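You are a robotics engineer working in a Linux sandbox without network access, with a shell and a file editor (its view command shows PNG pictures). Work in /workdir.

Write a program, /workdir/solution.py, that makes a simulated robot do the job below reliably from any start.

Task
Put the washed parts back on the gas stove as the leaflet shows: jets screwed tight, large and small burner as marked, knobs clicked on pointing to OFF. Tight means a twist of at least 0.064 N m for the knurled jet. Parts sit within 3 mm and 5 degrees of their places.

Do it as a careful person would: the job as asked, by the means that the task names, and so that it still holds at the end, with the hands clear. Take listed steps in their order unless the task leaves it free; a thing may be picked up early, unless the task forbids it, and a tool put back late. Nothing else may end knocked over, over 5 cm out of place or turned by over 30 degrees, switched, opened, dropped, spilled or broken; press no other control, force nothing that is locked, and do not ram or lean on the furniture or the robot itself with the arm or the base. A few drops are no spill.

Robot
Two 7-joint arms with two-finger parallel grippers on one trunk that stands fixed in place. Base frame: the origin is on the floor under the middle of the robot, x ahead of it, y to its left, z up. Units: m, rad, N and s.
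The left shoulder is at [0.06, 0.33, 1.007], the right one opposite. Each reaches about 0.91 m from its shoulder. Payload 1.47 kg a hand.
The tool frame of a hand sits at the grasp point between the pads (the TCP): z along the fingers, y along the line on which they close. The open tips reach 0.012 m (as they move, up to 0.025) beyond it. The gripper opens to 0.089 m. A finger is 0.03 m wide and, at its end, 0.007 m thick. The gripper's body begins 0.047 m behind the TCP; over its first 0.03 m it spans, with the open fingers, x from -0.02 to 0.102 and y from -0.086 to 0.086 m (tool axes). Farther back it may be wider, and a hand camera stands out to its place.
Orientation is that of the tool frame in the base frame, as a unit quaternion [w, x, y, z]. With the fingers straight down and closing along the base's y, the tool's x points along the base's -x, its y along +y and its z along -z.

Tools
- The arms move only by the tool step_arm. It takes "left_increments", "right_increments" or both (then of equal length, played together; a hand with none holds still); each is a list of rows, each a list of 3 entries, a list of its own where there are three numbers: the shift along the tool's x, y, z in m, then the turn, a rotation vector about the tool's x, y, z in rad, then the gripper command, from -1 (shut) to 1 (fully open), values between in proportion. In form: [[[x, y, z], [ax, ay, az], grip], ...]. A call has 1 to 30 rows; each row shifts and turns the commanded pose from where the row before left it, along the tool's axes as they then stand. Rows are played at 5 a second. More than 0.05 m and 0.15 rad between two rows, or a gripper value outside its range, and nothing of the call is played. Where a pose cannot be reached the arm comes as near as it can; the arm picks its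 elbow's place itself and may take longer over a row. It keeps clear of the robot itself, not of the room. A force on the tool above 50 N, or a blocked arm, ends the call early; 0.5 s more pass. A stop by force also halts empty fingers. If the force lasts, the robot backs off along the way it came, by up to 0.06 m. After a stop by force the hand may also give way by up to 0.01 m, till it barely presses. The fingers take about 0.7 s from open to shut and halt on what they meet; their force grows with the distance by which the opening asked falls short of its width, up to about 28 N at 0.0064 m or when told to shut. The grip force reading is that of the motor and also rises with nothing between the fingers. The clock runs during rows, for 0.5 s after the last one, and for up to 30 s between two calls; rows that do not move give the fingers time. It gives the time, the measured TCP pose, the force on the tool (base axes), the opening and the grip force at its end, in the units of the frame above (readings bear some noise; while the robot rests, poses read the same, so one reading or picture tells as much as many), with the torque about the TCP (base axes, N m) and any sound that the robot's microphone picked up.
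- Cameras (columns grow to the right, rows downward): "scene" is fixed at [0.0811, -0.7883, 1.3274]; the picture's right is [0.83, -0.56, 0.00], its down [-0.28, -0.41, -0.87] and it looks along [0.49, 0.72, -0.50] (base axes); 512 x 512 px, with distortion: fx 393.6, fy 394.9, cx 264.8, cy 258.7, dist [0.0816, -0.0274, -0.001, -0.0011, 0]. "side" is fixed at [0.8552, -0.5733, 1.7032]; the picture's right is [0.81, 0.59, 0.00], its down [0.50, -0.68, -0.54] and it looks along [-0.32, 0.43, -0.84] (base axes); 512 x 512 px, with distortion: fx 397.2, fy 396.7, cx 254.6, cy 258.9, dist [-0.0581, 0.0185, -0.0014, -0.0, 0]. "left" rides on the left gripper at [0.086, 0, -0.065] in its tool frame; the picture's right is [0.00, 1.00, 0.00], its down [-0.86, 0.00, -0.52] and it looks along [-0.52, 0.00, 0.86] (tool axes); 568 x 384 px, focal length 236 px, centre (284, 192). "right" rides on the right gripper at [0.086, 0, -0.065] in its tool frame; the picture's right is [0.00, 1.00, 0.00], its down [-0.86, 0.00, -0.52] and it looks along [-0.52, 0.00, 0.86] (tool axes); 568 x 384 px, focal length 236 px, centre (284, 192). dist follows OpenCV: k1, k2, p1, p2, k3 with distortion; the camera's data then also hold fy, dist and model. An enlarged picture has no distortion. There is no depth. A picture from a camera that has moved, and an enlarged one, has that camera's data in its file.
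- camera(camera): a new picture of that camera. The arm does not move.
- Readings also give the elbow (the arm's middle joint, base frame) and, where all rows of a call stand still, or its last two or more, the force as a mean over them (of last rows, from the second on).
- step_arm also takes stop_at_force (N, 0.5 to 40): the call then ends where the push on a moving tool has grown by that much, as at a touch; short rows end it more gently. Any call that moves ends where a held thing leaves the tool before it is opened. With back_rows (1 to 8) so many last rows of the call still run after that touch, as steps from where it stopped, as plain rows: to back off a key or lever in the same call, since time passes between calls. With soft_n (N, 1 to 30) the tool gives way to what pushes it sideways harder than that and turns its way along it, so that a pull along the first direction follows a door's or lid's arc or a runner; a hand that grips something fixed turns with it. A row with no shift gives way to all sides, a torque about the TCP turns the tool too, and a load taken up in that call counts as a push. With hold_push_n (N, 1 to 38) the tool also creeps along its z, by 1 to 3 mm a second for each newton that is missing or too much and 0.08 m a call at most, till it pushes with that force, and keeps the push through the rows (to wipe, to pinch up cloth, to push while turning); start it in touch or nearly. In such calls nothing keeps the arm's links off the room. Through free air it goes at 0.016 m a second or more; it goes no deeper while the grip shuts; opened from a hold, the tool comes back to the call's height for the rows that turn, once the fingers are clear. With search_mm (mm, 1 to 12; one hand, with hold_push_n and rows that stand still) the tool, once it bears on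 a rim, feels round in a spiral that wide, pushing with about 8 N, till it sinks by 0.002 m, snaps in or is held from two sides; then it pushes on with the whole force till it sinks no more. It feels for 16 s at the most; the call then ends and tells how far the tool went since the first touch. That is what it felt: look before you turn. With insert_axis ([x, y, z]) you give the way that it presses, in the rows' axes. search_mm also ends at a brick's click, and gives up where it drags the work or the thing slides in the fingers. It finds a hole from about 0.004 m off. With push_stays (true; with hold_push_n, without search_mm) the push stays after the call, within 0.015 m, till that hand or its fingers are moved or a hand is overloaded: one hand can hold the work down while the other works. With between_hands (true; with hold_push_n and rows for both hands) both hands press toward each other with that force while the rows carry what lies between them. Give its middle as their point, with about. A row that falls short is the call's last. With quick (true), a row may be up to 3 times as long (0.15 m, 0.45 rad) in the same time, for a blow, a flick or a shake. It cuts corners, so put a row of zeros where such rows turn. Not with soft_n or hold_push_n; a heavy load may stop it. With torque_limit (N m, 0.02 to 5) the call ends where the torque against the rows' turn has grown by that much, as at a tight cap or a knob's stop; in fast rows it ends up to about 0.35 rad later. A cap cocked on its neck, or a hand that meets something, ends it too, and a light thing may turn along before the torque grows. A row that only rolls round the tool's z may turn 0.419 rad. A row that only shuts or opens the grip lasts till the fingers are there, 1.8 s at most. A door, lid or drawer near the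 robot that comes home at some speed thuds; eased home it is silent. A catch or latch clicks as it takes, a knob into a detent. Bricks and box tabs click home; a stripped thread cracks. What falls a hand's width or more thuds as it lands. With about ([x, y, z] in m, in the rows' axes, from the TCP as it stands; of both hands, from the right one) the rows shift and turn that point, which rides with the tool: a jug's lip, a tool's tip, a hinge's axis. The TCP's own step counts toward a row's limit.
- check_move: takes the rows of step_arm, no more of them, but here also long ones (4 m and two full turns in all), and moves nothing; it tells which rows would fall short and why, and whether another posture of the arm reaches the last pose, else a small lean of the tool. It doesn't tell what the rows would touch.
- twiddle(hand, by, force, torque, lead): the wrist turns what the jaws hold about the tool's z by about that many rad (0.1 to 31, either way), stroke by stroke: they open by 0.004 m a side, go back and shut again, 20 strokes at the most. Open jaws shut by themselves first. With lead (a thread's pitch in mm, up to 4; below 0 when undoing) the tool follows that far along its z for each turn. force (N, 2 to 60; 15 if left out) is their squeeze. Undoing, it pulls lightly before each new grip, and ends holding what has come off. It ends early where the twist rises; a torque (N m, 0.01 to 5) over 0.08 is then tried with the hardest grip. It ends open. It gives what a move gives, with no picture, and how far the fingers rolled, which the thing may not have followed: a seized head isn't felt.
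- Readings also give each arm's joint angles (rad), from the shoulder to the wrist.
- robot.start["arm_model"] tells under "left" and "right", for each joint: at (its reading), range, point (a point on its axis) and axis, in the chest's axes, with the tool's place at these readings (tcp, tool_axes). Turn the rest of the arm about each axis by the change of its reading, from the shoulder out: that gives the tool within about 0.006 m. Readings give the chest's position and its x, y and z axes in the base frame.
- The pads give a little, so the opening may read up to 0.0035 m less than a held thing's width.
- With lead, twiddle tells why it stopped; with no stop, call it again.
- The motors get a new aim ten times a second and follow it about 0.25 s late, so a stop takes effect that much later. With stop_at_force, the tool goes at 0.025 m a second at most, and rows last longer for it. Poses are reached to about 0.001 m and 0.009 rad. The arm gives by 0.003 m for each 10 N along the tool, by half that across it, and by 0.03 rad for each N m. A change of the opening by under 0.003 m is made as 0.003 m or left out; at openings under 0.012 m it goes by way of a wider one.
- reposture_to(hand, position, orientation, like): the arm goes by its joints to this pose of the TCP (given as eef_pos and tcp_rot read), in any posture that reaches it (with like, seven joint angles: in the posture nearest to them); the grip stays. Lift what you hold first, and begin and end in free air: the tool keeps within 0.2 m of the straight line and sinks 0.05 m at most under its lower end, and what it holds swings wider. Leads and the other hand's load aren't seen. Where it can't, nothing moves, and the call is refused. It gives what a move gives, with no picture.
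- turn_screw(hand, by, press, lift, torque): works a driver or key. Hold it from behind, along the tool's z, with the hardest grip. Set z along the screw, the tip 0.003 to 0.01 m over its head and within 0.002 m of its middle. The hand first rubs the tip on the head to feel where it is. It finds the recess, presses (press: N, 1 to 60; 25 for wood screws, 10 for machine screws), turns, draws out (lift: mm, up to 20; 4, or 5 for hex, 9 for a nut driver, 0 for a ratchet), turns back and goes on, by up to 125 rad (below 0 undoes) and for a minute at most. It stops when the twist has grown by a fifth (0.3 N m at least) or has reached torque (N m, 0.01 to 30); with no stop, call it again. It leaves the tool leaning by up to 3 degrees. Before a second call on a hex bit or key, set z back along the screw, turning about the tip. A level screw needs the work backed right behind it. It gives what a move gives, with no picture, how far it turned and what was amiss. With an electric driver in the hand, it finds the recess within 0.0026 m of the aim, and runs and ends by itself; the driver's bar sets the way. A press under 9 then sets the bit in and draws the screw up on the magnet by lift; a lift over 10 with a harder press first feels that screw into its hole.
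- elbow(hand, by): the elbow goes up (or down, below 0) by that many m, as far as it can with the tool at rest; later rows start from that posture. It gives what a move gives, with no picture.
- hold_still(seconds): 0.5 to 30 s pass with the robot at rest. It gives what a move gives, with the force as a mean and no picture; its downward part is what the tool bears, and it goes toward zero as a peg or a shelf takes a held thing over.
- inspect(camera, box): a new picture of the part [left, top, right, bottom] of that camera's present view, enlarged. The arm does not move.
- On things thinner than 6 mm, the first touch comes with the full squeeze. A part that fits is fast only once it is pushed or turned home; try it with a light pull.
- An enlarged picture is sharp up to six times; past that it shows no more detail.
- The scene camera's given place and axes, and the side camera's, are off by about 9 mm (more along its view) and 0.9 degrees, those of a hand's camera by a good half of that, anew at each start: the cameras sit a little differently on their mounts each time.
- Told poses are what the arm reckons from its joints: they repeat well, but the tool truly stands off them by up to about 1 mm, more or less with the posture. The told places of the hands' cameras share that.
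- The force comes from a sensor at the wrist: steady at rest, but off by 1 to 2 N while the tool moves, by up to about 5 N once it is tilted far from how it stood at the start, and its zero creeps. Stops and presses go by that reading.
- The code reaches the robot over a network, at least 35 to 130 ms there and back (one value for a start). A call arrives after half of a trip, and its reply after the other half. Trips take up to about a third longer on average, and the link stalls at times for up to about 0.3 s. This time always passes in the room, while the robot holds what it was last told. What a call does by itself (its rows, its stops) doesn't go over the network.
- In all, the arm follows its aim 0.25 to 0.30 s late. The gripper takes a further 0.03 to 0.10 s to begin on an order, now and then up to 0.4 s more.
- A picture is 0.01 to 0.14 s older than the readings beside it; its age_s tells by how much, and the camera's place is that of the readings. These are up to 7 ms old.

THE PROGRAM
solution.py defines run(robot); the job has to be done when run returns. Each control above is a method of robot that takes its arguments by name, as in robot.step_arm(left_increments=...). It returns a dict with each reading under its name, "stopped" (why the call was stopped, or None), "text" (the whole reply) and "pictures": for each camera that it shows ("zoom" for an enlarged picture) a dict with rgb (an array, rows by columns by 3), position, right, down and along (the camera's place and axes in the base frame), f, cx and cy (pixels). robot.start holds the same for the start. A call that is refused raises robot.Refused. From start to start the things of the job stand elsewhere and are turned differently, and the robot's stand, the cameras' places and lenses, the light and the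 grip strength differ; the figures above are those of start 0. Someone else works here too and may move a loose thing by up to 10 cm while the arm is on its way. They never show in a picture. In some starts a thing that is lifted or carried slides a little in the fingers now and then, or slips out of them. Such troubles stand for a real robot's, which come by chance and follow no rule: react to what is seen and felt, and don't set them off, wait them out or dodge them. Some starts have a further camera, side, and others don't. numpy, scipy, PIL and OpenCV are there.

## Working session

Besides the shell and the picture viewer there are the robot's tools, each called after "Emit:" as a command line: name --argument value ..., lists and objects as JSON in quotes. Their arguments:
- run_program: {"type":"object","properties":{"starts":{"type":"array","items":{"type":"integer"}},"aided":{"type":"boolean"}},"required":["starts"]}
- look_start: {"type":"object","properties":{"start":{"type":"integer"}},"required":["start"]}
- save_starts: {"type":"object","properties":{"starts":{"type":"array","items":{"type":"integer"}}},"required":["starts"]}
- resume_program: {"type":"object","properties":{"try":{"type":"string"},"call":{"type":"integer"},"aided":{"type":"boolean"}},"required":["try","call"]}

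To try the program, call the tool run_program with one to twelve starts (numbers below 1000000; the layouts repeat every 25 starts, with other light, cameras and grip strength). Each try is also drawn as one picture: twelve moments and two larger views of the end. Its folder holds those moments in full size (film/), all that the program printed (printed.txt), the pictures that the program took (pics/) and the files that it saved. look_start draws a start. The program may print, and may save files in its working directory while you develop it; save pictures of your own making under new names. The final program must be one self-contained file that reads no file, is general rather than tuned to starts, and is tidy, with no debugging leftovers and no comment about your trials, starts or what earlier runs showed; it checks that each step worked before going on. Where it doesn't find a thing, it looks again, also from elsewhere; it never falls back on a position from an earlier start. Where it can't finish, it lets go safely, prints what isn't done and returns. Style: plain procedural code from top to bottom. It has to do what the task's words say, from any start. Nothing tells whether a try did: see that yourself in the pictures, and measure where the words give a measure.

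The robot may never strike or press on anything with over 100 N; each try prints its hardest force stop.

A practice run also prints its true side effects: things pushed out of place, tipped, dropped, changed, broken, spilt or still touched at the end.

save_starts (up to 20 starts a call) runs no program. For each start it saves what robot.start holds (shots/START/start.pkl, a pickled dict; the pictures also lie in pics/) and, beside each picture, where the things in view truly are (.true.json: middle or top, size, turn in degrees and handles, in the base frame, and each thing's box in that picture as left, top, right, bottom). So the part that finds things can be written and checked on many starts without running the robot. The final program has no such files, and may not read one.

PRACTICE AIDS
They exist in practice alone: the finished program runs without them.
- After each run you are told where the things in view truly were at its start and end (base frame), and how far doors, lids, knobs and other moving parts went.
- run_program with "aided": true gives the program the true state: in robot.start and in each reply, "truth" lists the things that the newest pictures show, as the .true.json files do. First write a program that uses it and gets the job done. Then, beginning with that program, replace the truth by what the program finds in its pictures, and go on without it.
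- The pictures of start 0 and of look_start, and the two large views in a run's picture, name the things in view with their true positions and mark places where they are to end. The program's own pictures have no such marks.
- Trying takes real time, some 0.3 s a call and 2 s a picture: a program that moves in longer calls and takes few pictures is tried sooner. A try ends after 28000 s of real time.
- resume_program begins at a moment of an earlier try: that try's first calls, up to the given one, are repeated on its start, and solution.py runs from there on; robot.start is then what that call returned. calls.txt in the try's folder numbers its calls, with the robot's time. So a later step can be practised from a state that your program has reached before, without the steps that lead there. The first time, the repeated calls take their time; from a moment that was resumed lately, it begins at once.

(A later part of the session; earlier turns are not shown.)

Emit:
run_program --starts '[74,75,76,77,78,79,80,81,82,83]'

```text
start 74: the program ran to its end; ended at 1839 s after 1044 calls; force stops 0; side effects: none; picture: runs/038_start74/film.png
truly, at the start (base frame, m): gas stove middle [0.719, -0.01, 0.787], turned -90.0 degrees; drip dish middle [0.585, 0.28, 0.756], turned -90.0 degrees; large burner base middle [0.772, -0.453, 0.767], turned 167.0 degrees; large flame ring middle [0.611, 0.41, 0.755], turned -52.0 degrees; large burner cap middle [0.518, -0.439, 0.756], turned -114.0 degrees; pan support middle [0.765, 0.285, 0.782], turned -90.0 degrees; drip dish middle [0.593, -0.295, 0.756], turned 89.0 degrees; small burner base middle [0.767, 0.413, 0.767], turned -170.0 degrees; small flame ring middle [0.609, -0.464, 0.755],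 turned -131.0 degrees; small burner cap middle [0.51, 0.418, 0.756], turned -6.0 degrees; pan support middle [0.756, -0.31, 0.782], turned 179.0 degrees; knurled jet middle [0.549, 0.187, 0.759], turned 76.0 degrees; gas knob middle [0.497, 0.141, 0.758], turned -80.0 degrees; knurled jet middle [0.551, 0.071, 0.759], turned 10.0 degrees; gas knob middle [0.545, -0.092, 0.761], turned -47.0 degrees; draining board middle [0.68, -0.01, 0.748], turned -90.0 degrees
truly, at the end (base frame, m): gas stove middle [0.719, -0.01, 0.787], turned -90.0 degrees; drip dish middle [0.749, 0.081, 0.814], turned -134.0 degrees; large burner base middle [0.749, 0.083, 0.828], turned -179.0 degrees; large flame ring middle [0.748, 0.083, 0.846], turned -80.0 degrees; large burner cap middle [0.748, 0.083, 0.852], turned -129.0 degrees; pan support middle [0.748, 0.081, 0.84], turned -90.0 degrees; drip dish middle [0.749, -0.102, 0.814], turned 73.0 degrees; small burner base middle [0.749, -0.101, 0.828], turned 115.0 degrees; small flame ring middle [0.749, -0.101, 0.846], turned -147.0 degrees; small burner cap middle [0.749, -0.101, 0.852], turned 23.0 degrees; pan support middle [0.748, -0.102, 0.84], turned 180.0 degrees; knurled jet middle [0.749, 0.082, 0.825], turned 120.0 degrees; gas knob middle [0.623, 0.036, 0.821], turned -90.0 degrees; knurled jet middle [0.749, -0.102, 0.825], turned 9.0 degrees; gas knob middle [0.623, -0.056, 0.821], turned -90.0 degrees
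Trying again: the left arm did not get there (the held thing left the tool)
Trying again: the large ring is not where it was
Trying again: the left arm did not get there (the held thing left the tool)
Trying again: the right arm did not get there (the held thing left the tool)
Trying again: the right arm did not get there (the held thing left the tool)
All parts are back on the stove.

start 75: the program ran to its end; ended at 1342 s after 721 calls; force stops 0; side effects: none; picture: runs/038_start75/film.png
truly, at the start (base frame, m): gas stove middle [0.669, -0.01, 0.787], turned -90.0 degrees; drip dish middle [0.485, 0.286, 0.756], turned -108.0 degrees; large burner base middle [0.739, -0.453, 0.767], turned 42.0 degrees; large flame ring middle [0.623, 0.416, 0.755], turned -150.0 degrees; large burner cap middle [0.53, -0.44, 0.756], turned -90.0 degrees; pan support middle [0.715, 0.285, 0.782], turned -90.0 degrees; drip dish middle [0.504, -0.304, 0.756], turned 81.0 degrees; small burner base middle [0.754, 0.41, 0.767], turned 26.0 degrees; small flame ring middle [0.624, -0.435, 0.755], turned 1.0 degrees; small burner cap middle [0.46, 0.42, 0.756], turned -176.0 degrees; pan support middle [0.715, -0.305, 0.782], turned -90.0 degrees; knurled jet middle [0.517, 0.151, 0.759], turned 71.0 degrees; gas knob middle [0.444, 0.03, 0.757], turned 43.0 degrees; knurled jet middle [0.464, 0.141, 0.759], turned 3.0 degrees; gas knob middle [0.466, -0.146, 0.761], turned -115.0 degrees; draining board middle [0.63, -0.01, 0.748], turned -90.0 degrees
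truly, at the end (base frame, m): gas stove middle [0.669, -0.01, 0.787], turned -90.0 degrees; drip dish middle [0.698, 0.081, 0.814], turned -92.0 degrees; large burner base middle [0.699, 0.081, 0.828], turned 114.0 degrees; large flame ring middle [0.699, 0.081, 0.846], turned -165.0 degrees; large burner cap middle [0.7, 0.08, 0.852], turned -120.0 degrees; pan support middle [0.699, 0.082, 0.84], turned -90.0 degrees; drip dish middle [0.699, -0.102, 0.814], turned 111.0 degrees; small burner base middle [0.699, -0.103, 0.828], turned 11.0 degrees; small flame ring middle [0.699, -0.104, 0.846], turned 29.0 degrees; small burner cap middle [0.699, -0.104, 0.852], turned -146.0 degrees; pan support middle [0.698, -0.102, 0.84], turned -90.0 degrees; knurled jet middle [0.699, 0.082, 0.825], turned 57.0 degrees; gas knob middle [0.573, 0.036, 0.821], turned -91.0 degrees; knurled jet middle [0.699, -0.102, 0.825], turned -26.0 degrees; gas knob middle [0.573, -0.056, 0.821], turned -90.0 degrees
All parts are back on the stove.

start 76: the program ran to its end; ended at 1710 s after 916 calls; force stops 0; side effects: none; picture: runs/038_start76/film.png
truly, at the start (base frame, m): gas stove middle [0.718, -0.068, 0.787], turned -90.0 degrees; drip dish middle [0.583, 0.222, 0.756], turned -90.0 degrees; large burner base middle [0.795, -0.498, 0.767], turned -90.0 degrees; large flame ring middle [0.659, 0.363, 0.755], turned 152.0 degrees; large burner cap middle [0.607, -0.487, 0.756], turned -43.0 degrees; pan support middle [0.889, 0.258, 0.779], turned -93.0 degrees; drip dish middle [0.584, -0.358, 0.756], turned -90.0 degrees; small burner base middle [0.767, 0.384, 0.767], turned -70.0 degrees; small flame ring middle [0.721, -0.501, 0.755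], turned 110.0 degrees; small burner cap middle [0.529, 0.356, 0.756], turned 129.0 degrees; pan support middle [0.764, -0.363, 0.782], turned -90.0 degrees; knurled jet middle [0.493, -0.076, 0.749], turned -101.0 degrees; gas knob middle [0.516, 0.07, 0.761], turned -96.0 degrees; knurled jet middle [0.561, 0.027, 0.759], turned 44.0 degrees; gas knob middle [0.492, -0.151, 0.757], turned -99.0 degrees; draining board middle [0.679, -0.068, 0.748], turned -90.0 degrees
truly, at the end (base frame, m): gas stove middle [0.718, -0.068, 0.787], turned -90.0 degrees; drip dish middle [0.748, 0.023, 0.814], turned -60.0 degrees; large burner base middle [0.747, 0.024, 0.828], turned -45.0 degrees; large flame ring middle [0.747, 0.025, 0.846], turned 165.0 degrees; large burner cap middle [0.747, 0.025, 0.852], turned 63.0 degrees; pan support middle [0.748, 0.023, 0.84], turned 0.0 degrees; drip dish middle [0.747, -0.16, 0.814], turned -90.0 degrees; small burner base middle [0.748, -0.16, 0.828], turned -154.0 degrees; small flame ring middle [0.748, -0.16, 0.846], turned 140.0 degrees; small burner cap middle [0.749, -0.16, 0.852], turned 144.0 degrees; pan support middle [0.747, -0.16, 0.84], turned 0.0 degrees; knurled jet middle [0.748, -0.16, 0.825], turned -87.0 degrees; gas knob middle [0.622, -0.022, 0.821], turned -90.0 degrees; knurled jet middle [0.748, 0.024, 0.825], turned 68.0 degrees; gas knob middle [0.622, -0.114, 0.821], turned -91.0 degrees
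Trying again: the right arm did not get there (the held thing left the tool)
Trying again: the small cap did not come up with the hand (the held thing left the tool)
All parts are back on the stove.

start 77: the program ran to its end; ended at 1550 s after 821 calls; force stops 0; side effects: none; picture: runs/038_start77/film.png
truly, at the start (base frame, m): gas stove middle [0.719, -0.11, 0.787], turned -90.0 degrees; drip dish middle [0.585, 0.18, 0.756], turned -90.0 degrees; large burner base middle [0.767, -0.55, 0.767], turned 73.0 degrees; large flame ring middle [0.715, 0.336, 0.755], turned -62.0 degrees; large burner cap middle [0.536, -0.557, 0.756], turned -7.0 degrees; pan support middle [0.765, 0.185, 0.782], turned -90.0 degrees; drip dish middle [0.585, -0.4, 0.756], turned -90.0 degrees; small burner base middle [0.795, 0.32, 0.767], turned -90.0 degrees; small flame ring middle [0.649, -0.528, 0.755], turned -88.0 degrees; small burner cap middle [0.59, 0.326, 0.756], turned -33.0 degrees; pan support middle [0.765, -0.405, 0.782], turned -90.0 degrees; knurled jet middle [0.537, -0.302, 0.759], turned 80.0 degrees; gas knob middle [0.516, 0.044, 0.761], turned -137.0 degrees; knurled jet middle [0.495, -0.081, 0.749], turned -4.0 degrees; gas knob middle [0.55, -0.209, 0.761], turned 60.0 degrees; draining board middle [0.68, -0.11, 0.748], turned -90.0 degrees
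truly, at the end (base frame, m): gas stove middle [0.719, -0.11, 0.787], turned -90.0 degrees; drip dish middle [0.749, -0.018, 0.814], turned -104.0 degrees; large burner base middle [0.75, -0.017, 0.828], turned 119.0 degrees; large flame ring middle [0.75, -0.017, 0.846], turned -47.0 degrees; large burner cap middle [0.75, -0.016, 0.852], turned 113.0 degrees; pan support middle [0.748, -0.017, 0.84], turned -90.0 degrees; drip dish middle [0.749, -0.201, 0.814], turned -76.0 degrees; small burner base middle [0.749, -0.201, 0.828], turned -75.0 degrees; small flame ring middle [0.749, -0.201, 0.846], turned -59.0 degrees; small burner cap middle [0.749, -0.2, 0.852], turned -33.0 degrees; pan support middle [0.748, -0.201, 0.84], turned 0.0 degrees; knurled jet middle [0.749, -0.201, 0.825], turned 79.0 degrees; gas knob middle [0.623, -0.064, 0.821], turned -90.0 degrees; knurled jet middle [0.749, -0.017, 0.825], turned -35.0 degrees; gas knob middle [0.623, -0.156, 0.821], turned -90.0 degrees
Trying again: no way was found to take hold of the jet
All parts are back on the stove.

start 78: the program ran to its end; ended at 1733 s after 941 calls; force stops 0; side effects: none; picture: runs/038_start78/film.png
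truly, at the start (base frame, m): gas stove middle [0.719, -0.11, 0.787], turned -90.0 degrees; drip dish middle [0.585, 0.18, 0.756], turned -90.0 degrees; large burner base middle [0.759, -0.531, 0.767], turned -81.0 degrees; large flame ring middle [0.669, 0.319, 0.755], turned -148.0 degrees; large burner cap middle [0.537, -0.543, 0.756], turned -29.0 degrees; pan support middle [0.765, 0.185, 0.782], turned -90.0 degrees; drip dish middle [0.585, -0.4, 0.756], turned -90.0 degrees; small burner base middle [0.849, 0.334, 0.767], turned -136.0 degrees; small flame ring middle [0.68, -0.533, 0.755], turned 54.0 degrees; small burner cap middle [0.496, 0.31, 0.752], turned -107.0 degrees; pan support middle [0.765, -0.405, 0.782], turned -90.0 degrees; knurled jet middle [0.495, -0.152, 0.749], turned -116.0 degrees; gas knob middle [0.495, 0.074, 0.757], turned 9.0 degrees; knurled jet middle [0.558, -0.243, 0.759], turned 96.0 degrees; gas knob middle [0.539, -0.195, 0.761], turned 102.0 degrees
truly, at the end (base frame, m): gas stove middle [0.719, -0.11, 0.787], turned -90.0 degrees; drip dish middle [0.75, -0.018, 0.814], turned -105.0 degrees; large burner base middle [0.75, -0.017, 0.828], turned -50.0 degrees; large flame ring middle [0.75, -0.016, 0.846], turned -114.0 degrees; large burner cap middle [0.749, -0.016, 0.852], turned -57.0 degrees; pan support middle [0.75, -0.018, 0.84], turned -90.0 degrees; drip dish middle [0.749, -0.202, 0.814], turned -75.0 degrees; small burner base middle [0.749, -0.201, 0.828], turned -135.0 degrees; small flame ring middle [0.75, -0.201, 0.846], turned 86.0 degrees; small burner cap middle [0.75, -0.201, 0.852], turned -118.0 degrees; pan support middle [0.749, -0.201, 0.84], turned 0.0 degrees; knurled jet middle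 [0.749, -0.018, 0.825], turned -152.0 degrees; gas knob middle [0.623, -0.064, 0.821], turned -89.0 degrees; knurled jet middle [0.749, -0.202, 0.825], turned 129.0 degrees; gas knob middle [0.623, -0.156, 0.821], turned -90.0 degrees
Trying again: the right arm did not get there (the held thing left the tool)
Trying again: the large cap did not come up with the hand (the held thing left the tool)
All parts are back on the stove.

start 79: the program ran to its end; ended at 1564 s after 844 calls; force stops 0; side effects: none; picture: runs/038_start79/film.png
truly, at the start (base frame, m): gas stove middle [0.669, -0.06, 0.787], turned -90.0 degrees; drip dish middle [0.535, 0.23, 0.756], turned -90.0 degrees; large burner base middle [0.797, -0.511, 0.767], turned -156.0 degrees; large flame ring middle [0.451, 0.394, 0.754], turned 98.0 degrees; large burner cap middle [0.544, -0.475, 0.756], turned 131.0 degrees; pan support middle [0.715, 0.235, 0.782], turned -90.0 degrees; drip dish middle [0.535, -0.35, 0.756], turned -90.0 degrees; small burner base middle [0.777, 0.376, 0.767], turned 80.0 degrees; small flame ring middle [0.441, -0.481, 0.751], turned -89.0 degrees; small burner cap middle [0.643, 0.377, 0.756], turned 60.0 degrees; pan support middle [0.715, -0.355, 0.782], turned -90.0 degrees; knurled jet middle [0.502, -0.137, 0.759], turned -128.0 degrees; gas knob middle [0.489, 0.126, 0.761], turned -89.0 degrees; knurled jet middle [0.463, -0.071, 0.759], turned 20.0 degrees; gas knob middle [0.487, -0.243, 0.761], turned 66.0 degrees; draining board middle [0.63, -0.06, 0.748], turned -90.0 degrees
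truly, at the end (base frame, m): gas stove middle [0.669, -0.06, 0.787], turned -90.0 degrees; drip dish middle [0.7, 0.032, 0.814], turned -134.0 degrees; large burner base middle [0.7, 0.033, 0.828], turned -111.0 degrees; large flame ring middle [0.7, 0.032, 0.846], turned -49.0 degrees; large burner cap middle [0.7, 0.033, 0.852], turned -125.0 degrees; pan support middle [0.699, 0.032, 0.84], turned -90.0 degrees; drip dish middle [0.699, -0.153, 0.814], turned -62.0 degrees; small burner base middle [0.699, -0.152, 0.828], turned -10.0 degrees; small flame ring middle [0.7, -0.152, 0.846], turned -119.0 degrees; small burner cap middle [0.699, -0.152, 0.852], turned -16.0 degrees; pan support middle [0.698, -0.153, 0.84], turned 0.0 degrees; knurled jet middle [0.699, -0.152, 0.825], turned -129.0 degrees; gas knob middle [0.573, -0.014, 0.821], turned -90.0 degrees; knurled jet middle [0.699, 0.032, 0.825], turned 5.0 degrees; gas knob middle [0.573, -0.106, 0.821], turned -90.0 degrees; cross handle middle [0.715, 0.545, 0.748], turned -70.0 degrees
Trying again: no way was found to take hold of the jet
Trying again: the dish is not where it was
All parts are back on the stove.

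start 80: the program ran to its end; ended at 1447 s after 796 calls; force stops 0; side effects: none; picture: runs/038_start80/film.png
truly, at the start (base frame, m): gas stove middle [0.718, -0.103, 0.787], turned -90.0 degrees; drip dish middle [0.586, 0.188, 0.756], turned -90.0 degrees; large burner base middle [0.841, -0.558, 0.767], turned 128.0 degrees; large flame ring middle [0.656, 0.335, 0.755], turned 165.0 degrees; large burner cap middle [0.51, -0.535, 0.756], turned 87.0 degrees; pan support middle [0.766, 0.192, 0.782], turned -90.0 degrees; drip dish middle [0.582, -0.392, 0.756], turned -90.0 degrees; small burner base middle [0.797, 0.327, 0.767], turned -90.0 degrees; small flame ring middle [0.711, -0.533, 0.755], turned 165.0 degrees; small burner cap middle [0.582, 0.328, 0.756], turned -90.0 degrees; pan support middle [0.762, -0.398, 0.782], turned -90.0 degrees; knurled jet middle [0.497, 0.09, 0.749], turned 10.0 degrees; gas knob middle [0.528, 0.288, 0.761], turned 91.0 degrees; knurled jet middle [0.541, -0.013, 0.759], turned -40.0 degrees; gas knob middle [0.536, -0.253, 0.761], turned -108.0 degrees
truly, at the end (base frame, m): gas stove middle [0.719, -0.103, 0.787], turned -90.0 degrees; drip dish middle [0.75, -0.01, 0.814], turned -105.0 degrees; large burner base middle [0.75, -0.011, 0.828], turned 158.0 degrees; large flame ring middle [0.751, -0.011, 0.846], turned 75.0 degrees; large burner cap middle [0.751, -0.01, 0.852], turned 71.0 degrees; pan support middle [0.751, -0.011, 0.84], turned -91.0 degrees; drip dish middle [0.748, -0.194, 0.814], turned -76.0 degrees; small burner base middle [0.748, -0.195, 0.828], turned -90.0 degrees; small flame ring middle [0.749, -0.194, 0.846], turned -166.0 degrees; small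 burner cap middle [0.749, -0.194, 0.852], turned -179.0 degrees; pan support middle [0.747, -0.195, 0.84], turned 0.0 degrees; knurled jet middle [0.749, -0.011, 0.825], turned 40.0 degrees; gas knob middle [0.623, -0.056, 0.821], turned -90.0 degrees; knurled jet middle [0.748, -0.195, 0.825], turned -25.0 degrees; gas knob middle [0.622, -0.148, 0.821], turned -90.0 degrees
Trying again: the small cap is not where it was
All parts are back on the stove.

start 81: the program ran to its end; ended at 1336 s after 730 calls; force stops 0; side effects: none; picture: runs/038_start81/film.png
truly, at the start (base frame, m): gas stove middle [0.627, -0.066, 0.787], turned -89.0 degrees; drip dish middle [0.488, 0.221, 0.756], turned -89.0 degrees; large burner base middle [0.73, -0.5, 0.767], turned -93.0 degrees; large flame ring middle [0.604, 0.384, 0.755], turned 78.0 degrees; large burner cap middle [0.495, -0.499, 0.756], turned -89.0 degrees; pan support middle [0.668, 0.229, 0.782], turned -89.0 degrees; drip dish middle [0.498, -0.359, 0.756], turned -89.0 degrees; small burner base middle [0.696, 0.365, 0.767], turned -89.0 degrees; small flame ring middle [0.605, -0.497, 0.755], turned -89.0 degrees; small burner cap middle [0.498, 0.364, 0.756], turned -152.0 degrees; pan support middle [0.678, -0.361, 0.782], turned -89.0 degrees; knurled jet middle [0.439, -0.238, 0.759], turned -82.0 degrees; gas knob middle [0.425, 0.012, 0.761], turned 77.0 degrees; knurled jet middle [0.432, 0.108, 0.759], turned -65.0 degrees; gas knob middle [0.406, -0.185, 0.758], turned 108.0 degrees; draining board middle [0.588, -0.067, 0.748], turned -89.0 degrees
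truly, at the end (base frame, m): gas stove middle [0.627, -0.067, 0.787], turned -89.0 degrees; drip dish middle [0.655, 0.026, 0.814], turned -103.0 degrees; large burner base middle [0.656, 0.026, 0.828], turned -45.0 degrees; large flame ring middle [0.656, 0.025, 0.846], turned 48.0 degrees; large burner cap middle [0.657, 0.026, 0.852], turned -28.0 degrees; pan support middle [0.656, 0.025, 0.84], turned -89.0 degrees; drip dish middle [0.657, -0.158, 0.814], turned -86.0 degrees; small burner base middle [0.658, -0.159, 0.828], turned -179.0 degrees; small flame ring middle [0.659, -0.158, 0.846], turned -58.0 degrees; small burner cap middle [0.658, -0.159, 0.852], turned -151.0 degrees; pan support middle [0.658, -0.159, 0.84], turned 1.0 degrees; knurled jet middle [0.658, -0.158, 0.825], turned -84.0 degrees; gas knob middle [0.53, -0.022, 0.821], turned -89.0 degrees; knurled jet middle [0.655, 0.026, 0.825], turned -65.0 degrees; gas knob middle [0.531, -0.114, 0.821], turned -88.0 degrees; cross handle middle [0.665, 0.545, 0.748], turned -70.0 degrees
All parts are back on the stove.

start 82: the program ran to its end; ended at 1470 s after 780 calls; force stops 0; side effects: none; picture: runs/038_start82/film.png
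truly, at the start (base frame, m): gas stove middle [0.719, -0.06, 0.787], turned -90.0 degrees; drip dish middle [0.585, 0.23, 0.756], turned -90.0 degrees; large burner base middle [0.77, -0.483, 0.767], turned 86.0 degrees; large flame ring middle [0.69, 0.37, 0.755], turned -90.0 degrees; large burner cap middle [0.529, -0.488, 0.756], turned 7.0 degrees; pan support middle [0.765, 0.235, 0.782], turned -90.0 degrees; drip dish middle [0.585, -0.35, 0.756], turned -90.0 degrees; small burner base middle [0.795, 0.37, 0.767], turned -90.0 degrees; small flame ring middle [0.844, -0.492, 0.755], turned 75.0 degrees; small burner cap middle [0.509, 0.377, 0.756], turned 67.0 degrees; pan support middle [0.765, -0.355, 0.782], turned -90.0 degrees; knurled jet middle [0.494, -0.118, 0.749], turned 174.0 degrees; gas knob middle [0.492, -0.01, 0.757], turned 95.0 degrees; knurled jet middle [0.541, 0.122, 0.759], turned 14.0 degrees; gas knob middle [0.516, -0.247, 0.761], turned -74.0 degrees
truly, at the end (base frame, m): gas stove middle [0.718, -0.06, 0.787], turned -90.0 degrees; drip dish middle [0.749, 0.033, 0.814], turned -60.0 degrees; large burner base middle [0.749, 0.033, 0.828], turned 146.0 degrees; large flame ring middle [0.749, 0.033, 0.846], turned -165.0 degrees; large burner cap middle [0.749, 0.033, 0.852], turned 127.0 degrees; pan support middle [0.749, 0.032, 0.84], turned -90.0 degrees; drip dish middle [0.749, -0.152, 0.814], turned -90.0 degrees; small burner base middle [0.749, -0.152, 0.828], turned -60.0 degrees; small flame ring middle [0.75, -0.151, 0.846], turned 90.0 degrees; small burner cap middle [0.75, -0.151, 0.852], turned 68.0 degrees; pan support middle [0.748, -0.152, 0.84], turned 0.0 degrees; knurled jet middle [0.749, -0.152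, 0.825], turned -178.0 degrees; gas knob middle [0.622, -0.014, 0.821], turned -90.0 degrees; knurled jet middle [0.748, 0.032, 0.825], turned 43.0 degrees; gas knob middle [0.622, -0.106, 0.821], turned -90.0 degrees
All parts are back on the stove.

start 83: the program ran to its end; ended at 2239 s after 1297 calls; force stops 0; side effects: none; picture: runs/038_start83/film.png
truly, at the start (base frame, m): gas stove middle [0.719, -0.06, 0.787], turned -90.0 degrees; drip dish middle [0.585, 0.23, 0.756], turned -90.0 degrees; large burner base middle [0.795, -0.49, 0.767], turned -90.0 degrees; large flame ring middle [0.695, 0.385, 0.755], turned -61.0 degrees; large burner cap middle [0.563, -0.5, 0.756], turned 138.0 degrees; pan support middle [0.765, 0.235, 0.782], turned -90.0 degrees; drip dish middle [0.585, -0.35, 0.756], turned -90.0 degrees; small burner base middle [0.836, 0.365, 0.767], turned 77.0 degrees; small flame ring middle [0.721, -0.492, 0.755], turned -90.0 degrees; small burner cap middle [0.58, 0.394, 0.756], turned 99.0 degrees; pan support middle [0.765, -0.355, 0.782], turned -90.0 degrees; knurled jet middle [0.534, -0.197, 0.759], turned -88.0 degrees; gas knob middle [0.506, 0.106, 0.761], turned 12.0 degrees; knurled jet middle [0.487, -0.243, 0.747], turned 94.0 degrees; gas knob middle [0.53, -0.139, 0.761], turned -162.0 degrees
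truly, at the end (base frame, m): gas stove middle [0.719, -0.06, 0.787], turned -90.0 degrees; drip dish middle [0.75, 0.032, 0.814], turned -60.0 degrees; large burner base middle [0.749, 0.033, 0.828], turned -46.0 degrees; large flame ring middle [0.749, 0.033, 0.846], turned -136.0 degrees; large burner cap middle [0.75, 0.033, 0.852], turned 122.0 degrees; pan support middle [0.75, 0.032, 0.84], turned -90.0 degrees; drip dish middle [0.749, -0.152, 0.814], turned -90.0 degrees; small burner base middle [0.749, -0.152, 0.828], turned 17.0 degrees; small flame ring middle [0.75, -0.152, 0.846], turned -60.0 degrees; small burner cap middle [0.75, -0.152, 0.852], turned 87.0 degrees; pan support middle [0.749, -0.152, 0.84], turned 0.0 degrees; knurled jet middle [0.749, 0.032, 0.825], turned -60.0 degrees; gas knob middle [0.623, -0.014, 0.821], turned -90.0 degrees; knurled jet middle [0.749, -0.152, 0.825], turned 56.0 degrees; gas knob middle [0.623, -0.106, 0.821], turned -90.0 degrees
Trying again: the jet is not where it was
Trying again: the jet is not where it was
Trying again: the small ring was not found
Trying again: the small cap did not come up with the hand (the held thing left the tool)
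Trying again: the small cap is not where it was
Trying again: the support did not come up with the hand (the held thing left the tool)
All parts are back on the stove.
```

```bash
cd /workdir && cmp solution.py sol_038.py && cmp solution.py runs/038_start83/solution.py && echo "solution.py is the file that ran" && python - <<'E'
import glob,cv2,numpy as np
rows=[]
for s in range(74,84):
    fs=sorted(glob.glob(f'runs/038_start{s}/pics/*_zoom.png'),key=lambda f:int(f.split('/')[-1].split('_')[0]))
    pick=fs[-12:]
    ims=[cv2.resize(cv2.imread(f),(240,162)) for f in (pick[0],pick[2],pick[3],pick[5],pick[6],pick[8],pick[9],pick[11])]
    cv2.putText(ims[0],str(s),(5,22),0,0.8,(0,0,255),2)
    rows.append(np.hstack(ims))
cv2.imwrite('pics/end038.png',np.vstack(rows))
ims=[]
for s in range(74,84):
    im=cv2.imread(sorted(glob.glob(f'runs/038_start{s}/film/*.png'))[-1])[90:390,170:520]
    im=cv2.resize(im,None,fx=1.1,fy=1.1,interpolation=cv2.INTER_CUBIC);cv2.putText(im,str(s),(5,22),0,0.8,(0,0,255),2);ims.append(im)
cv2.imwrite('pics/end038b.png',np.vstack([np.hstack(ims[:5]),np.hstack(ims[5:])]))
E
```

```text
solution.py is the file that ran
```

View /workdir/pics/end038.png

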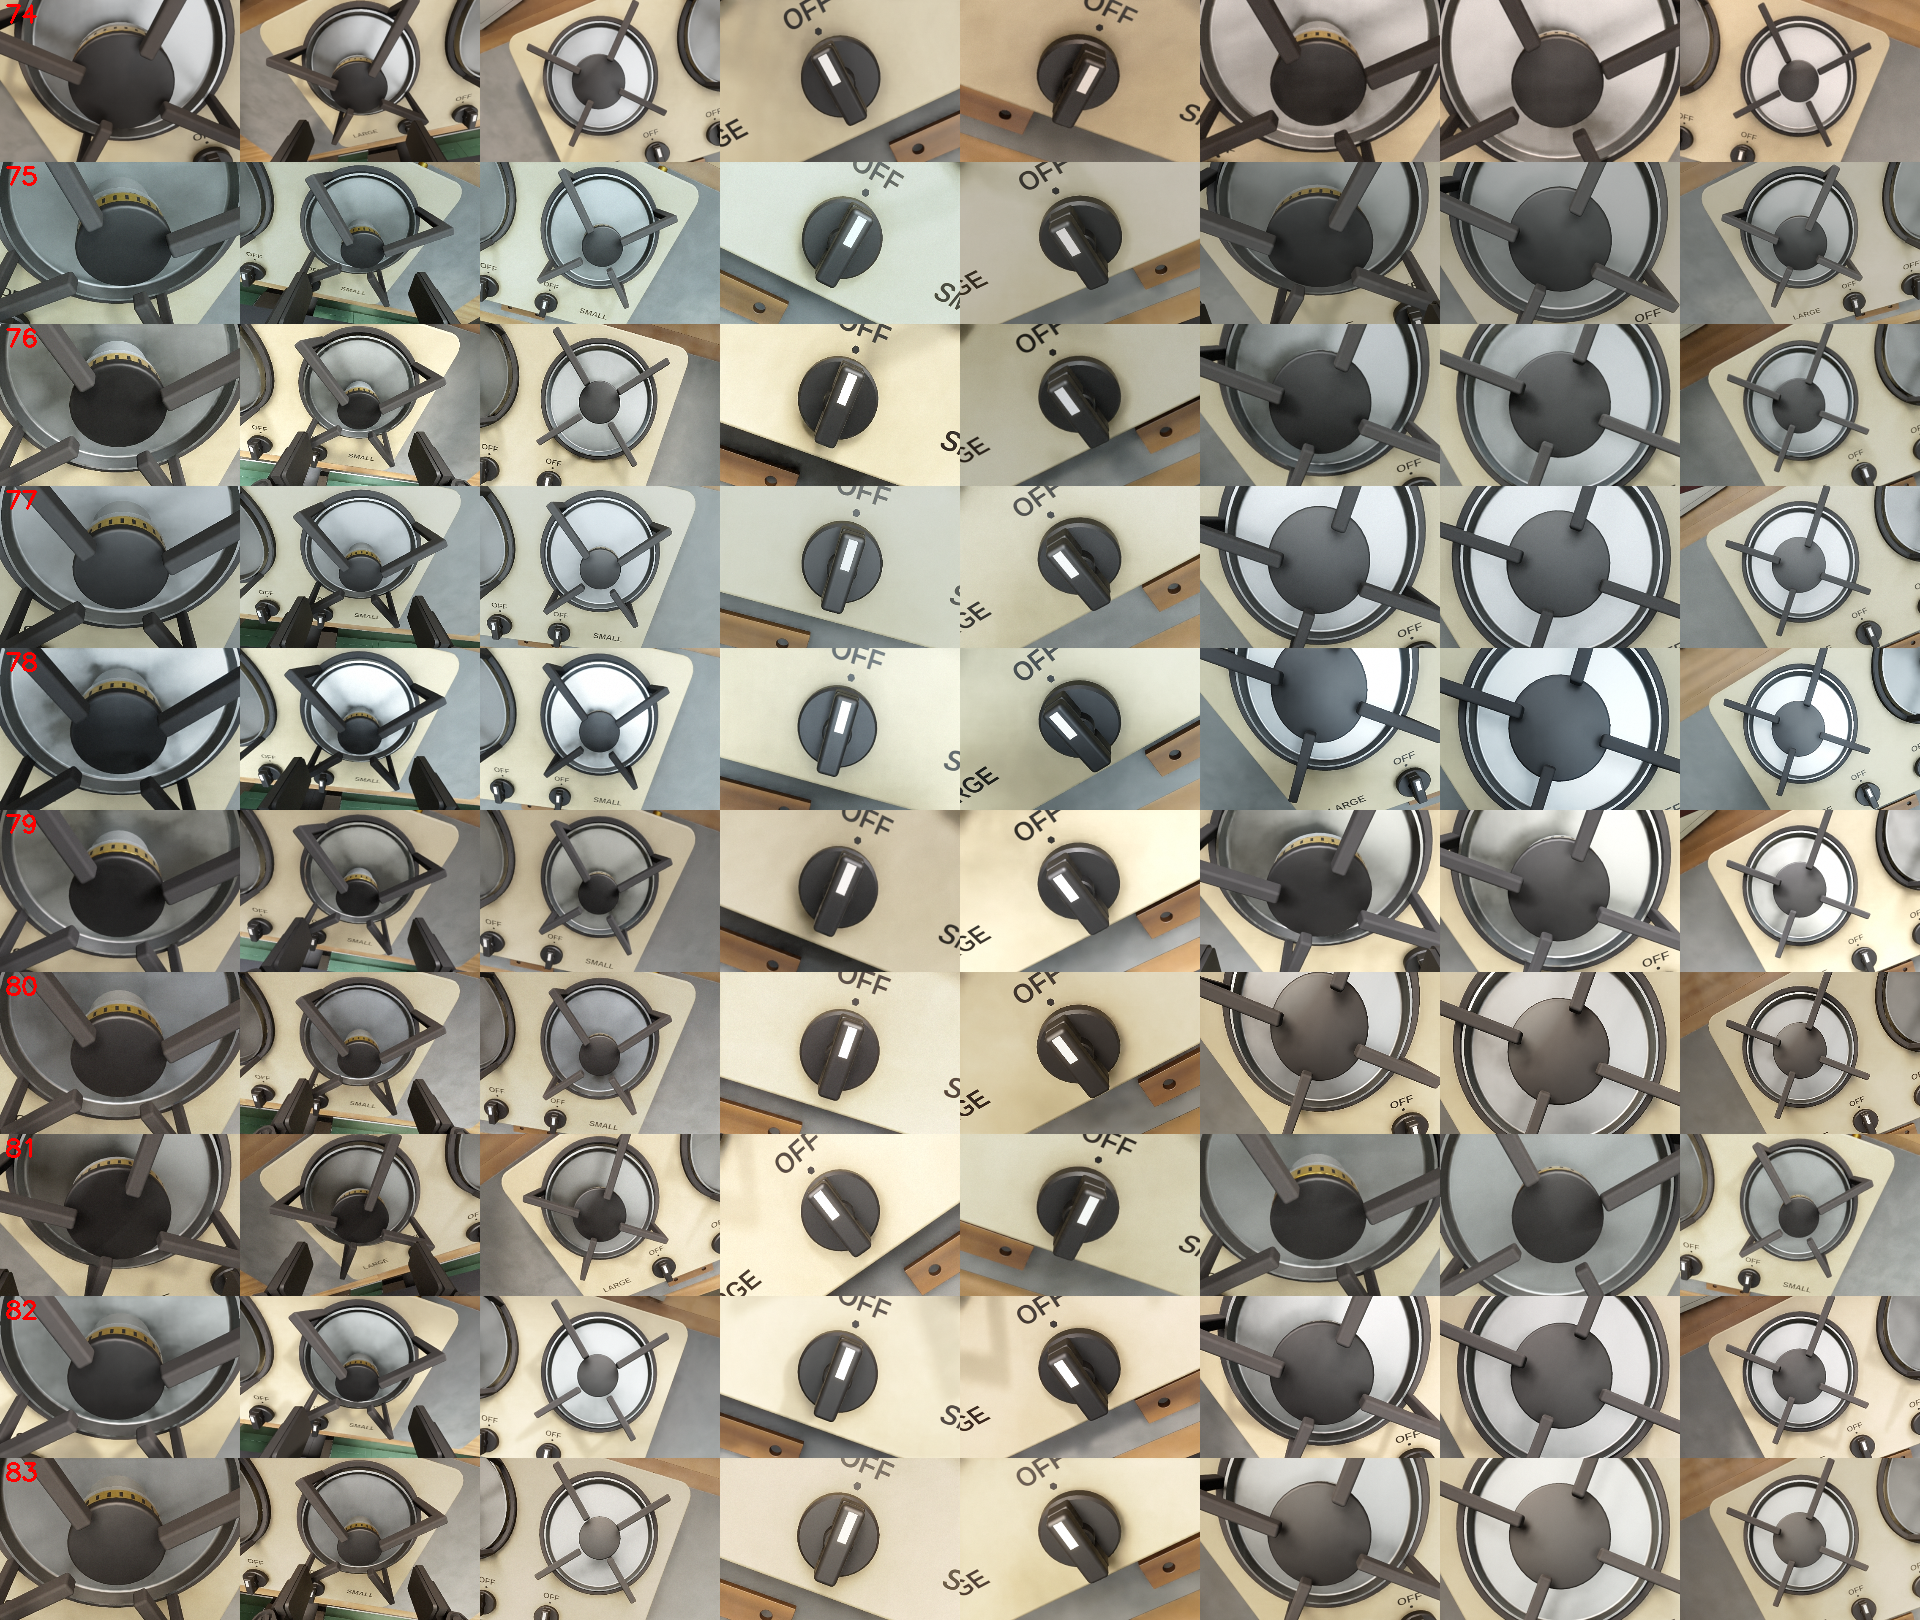

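View /workdir/pics/end038b.png

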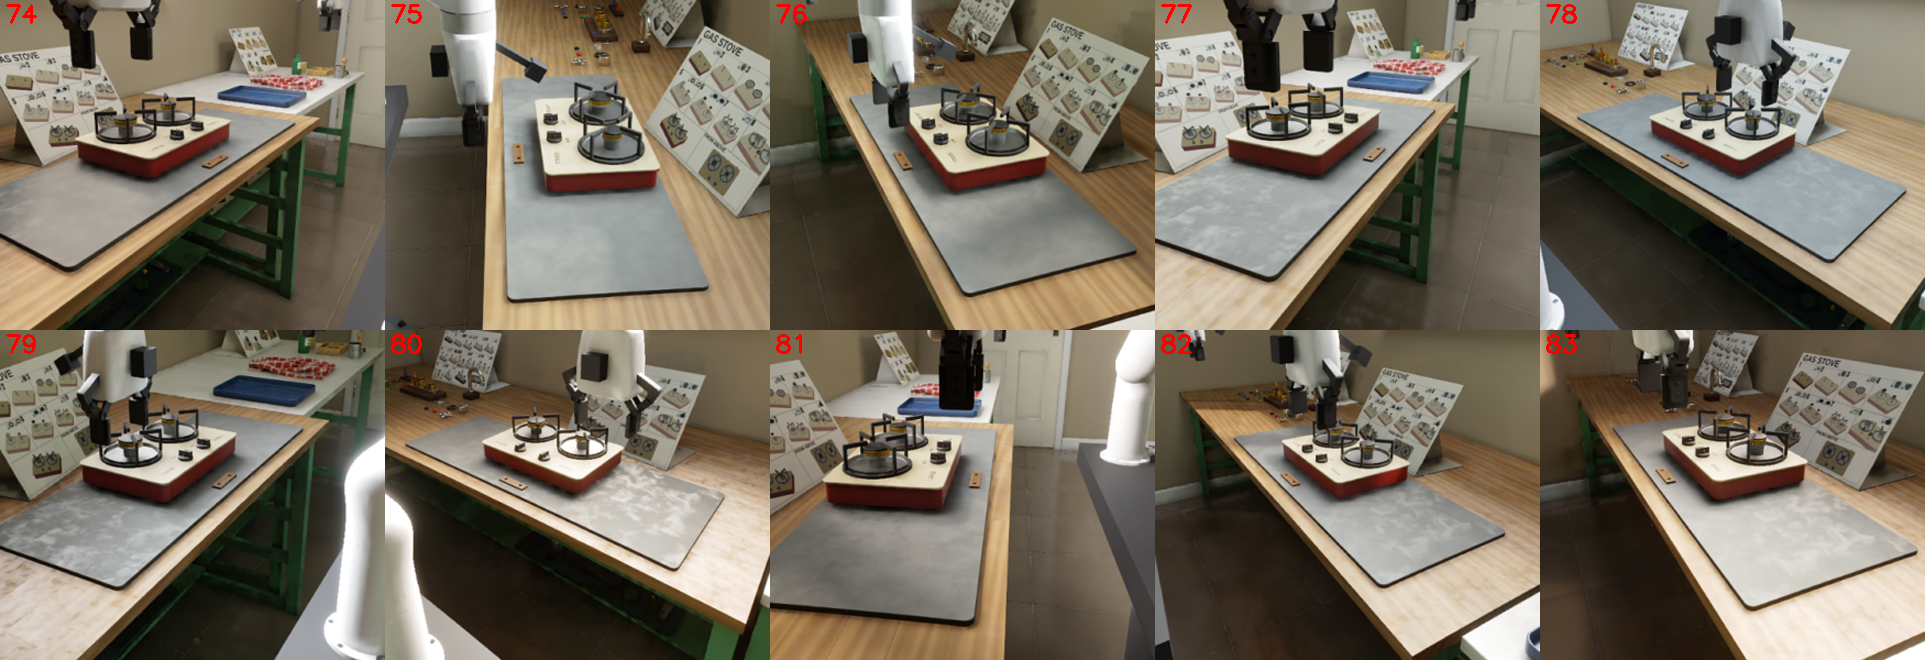

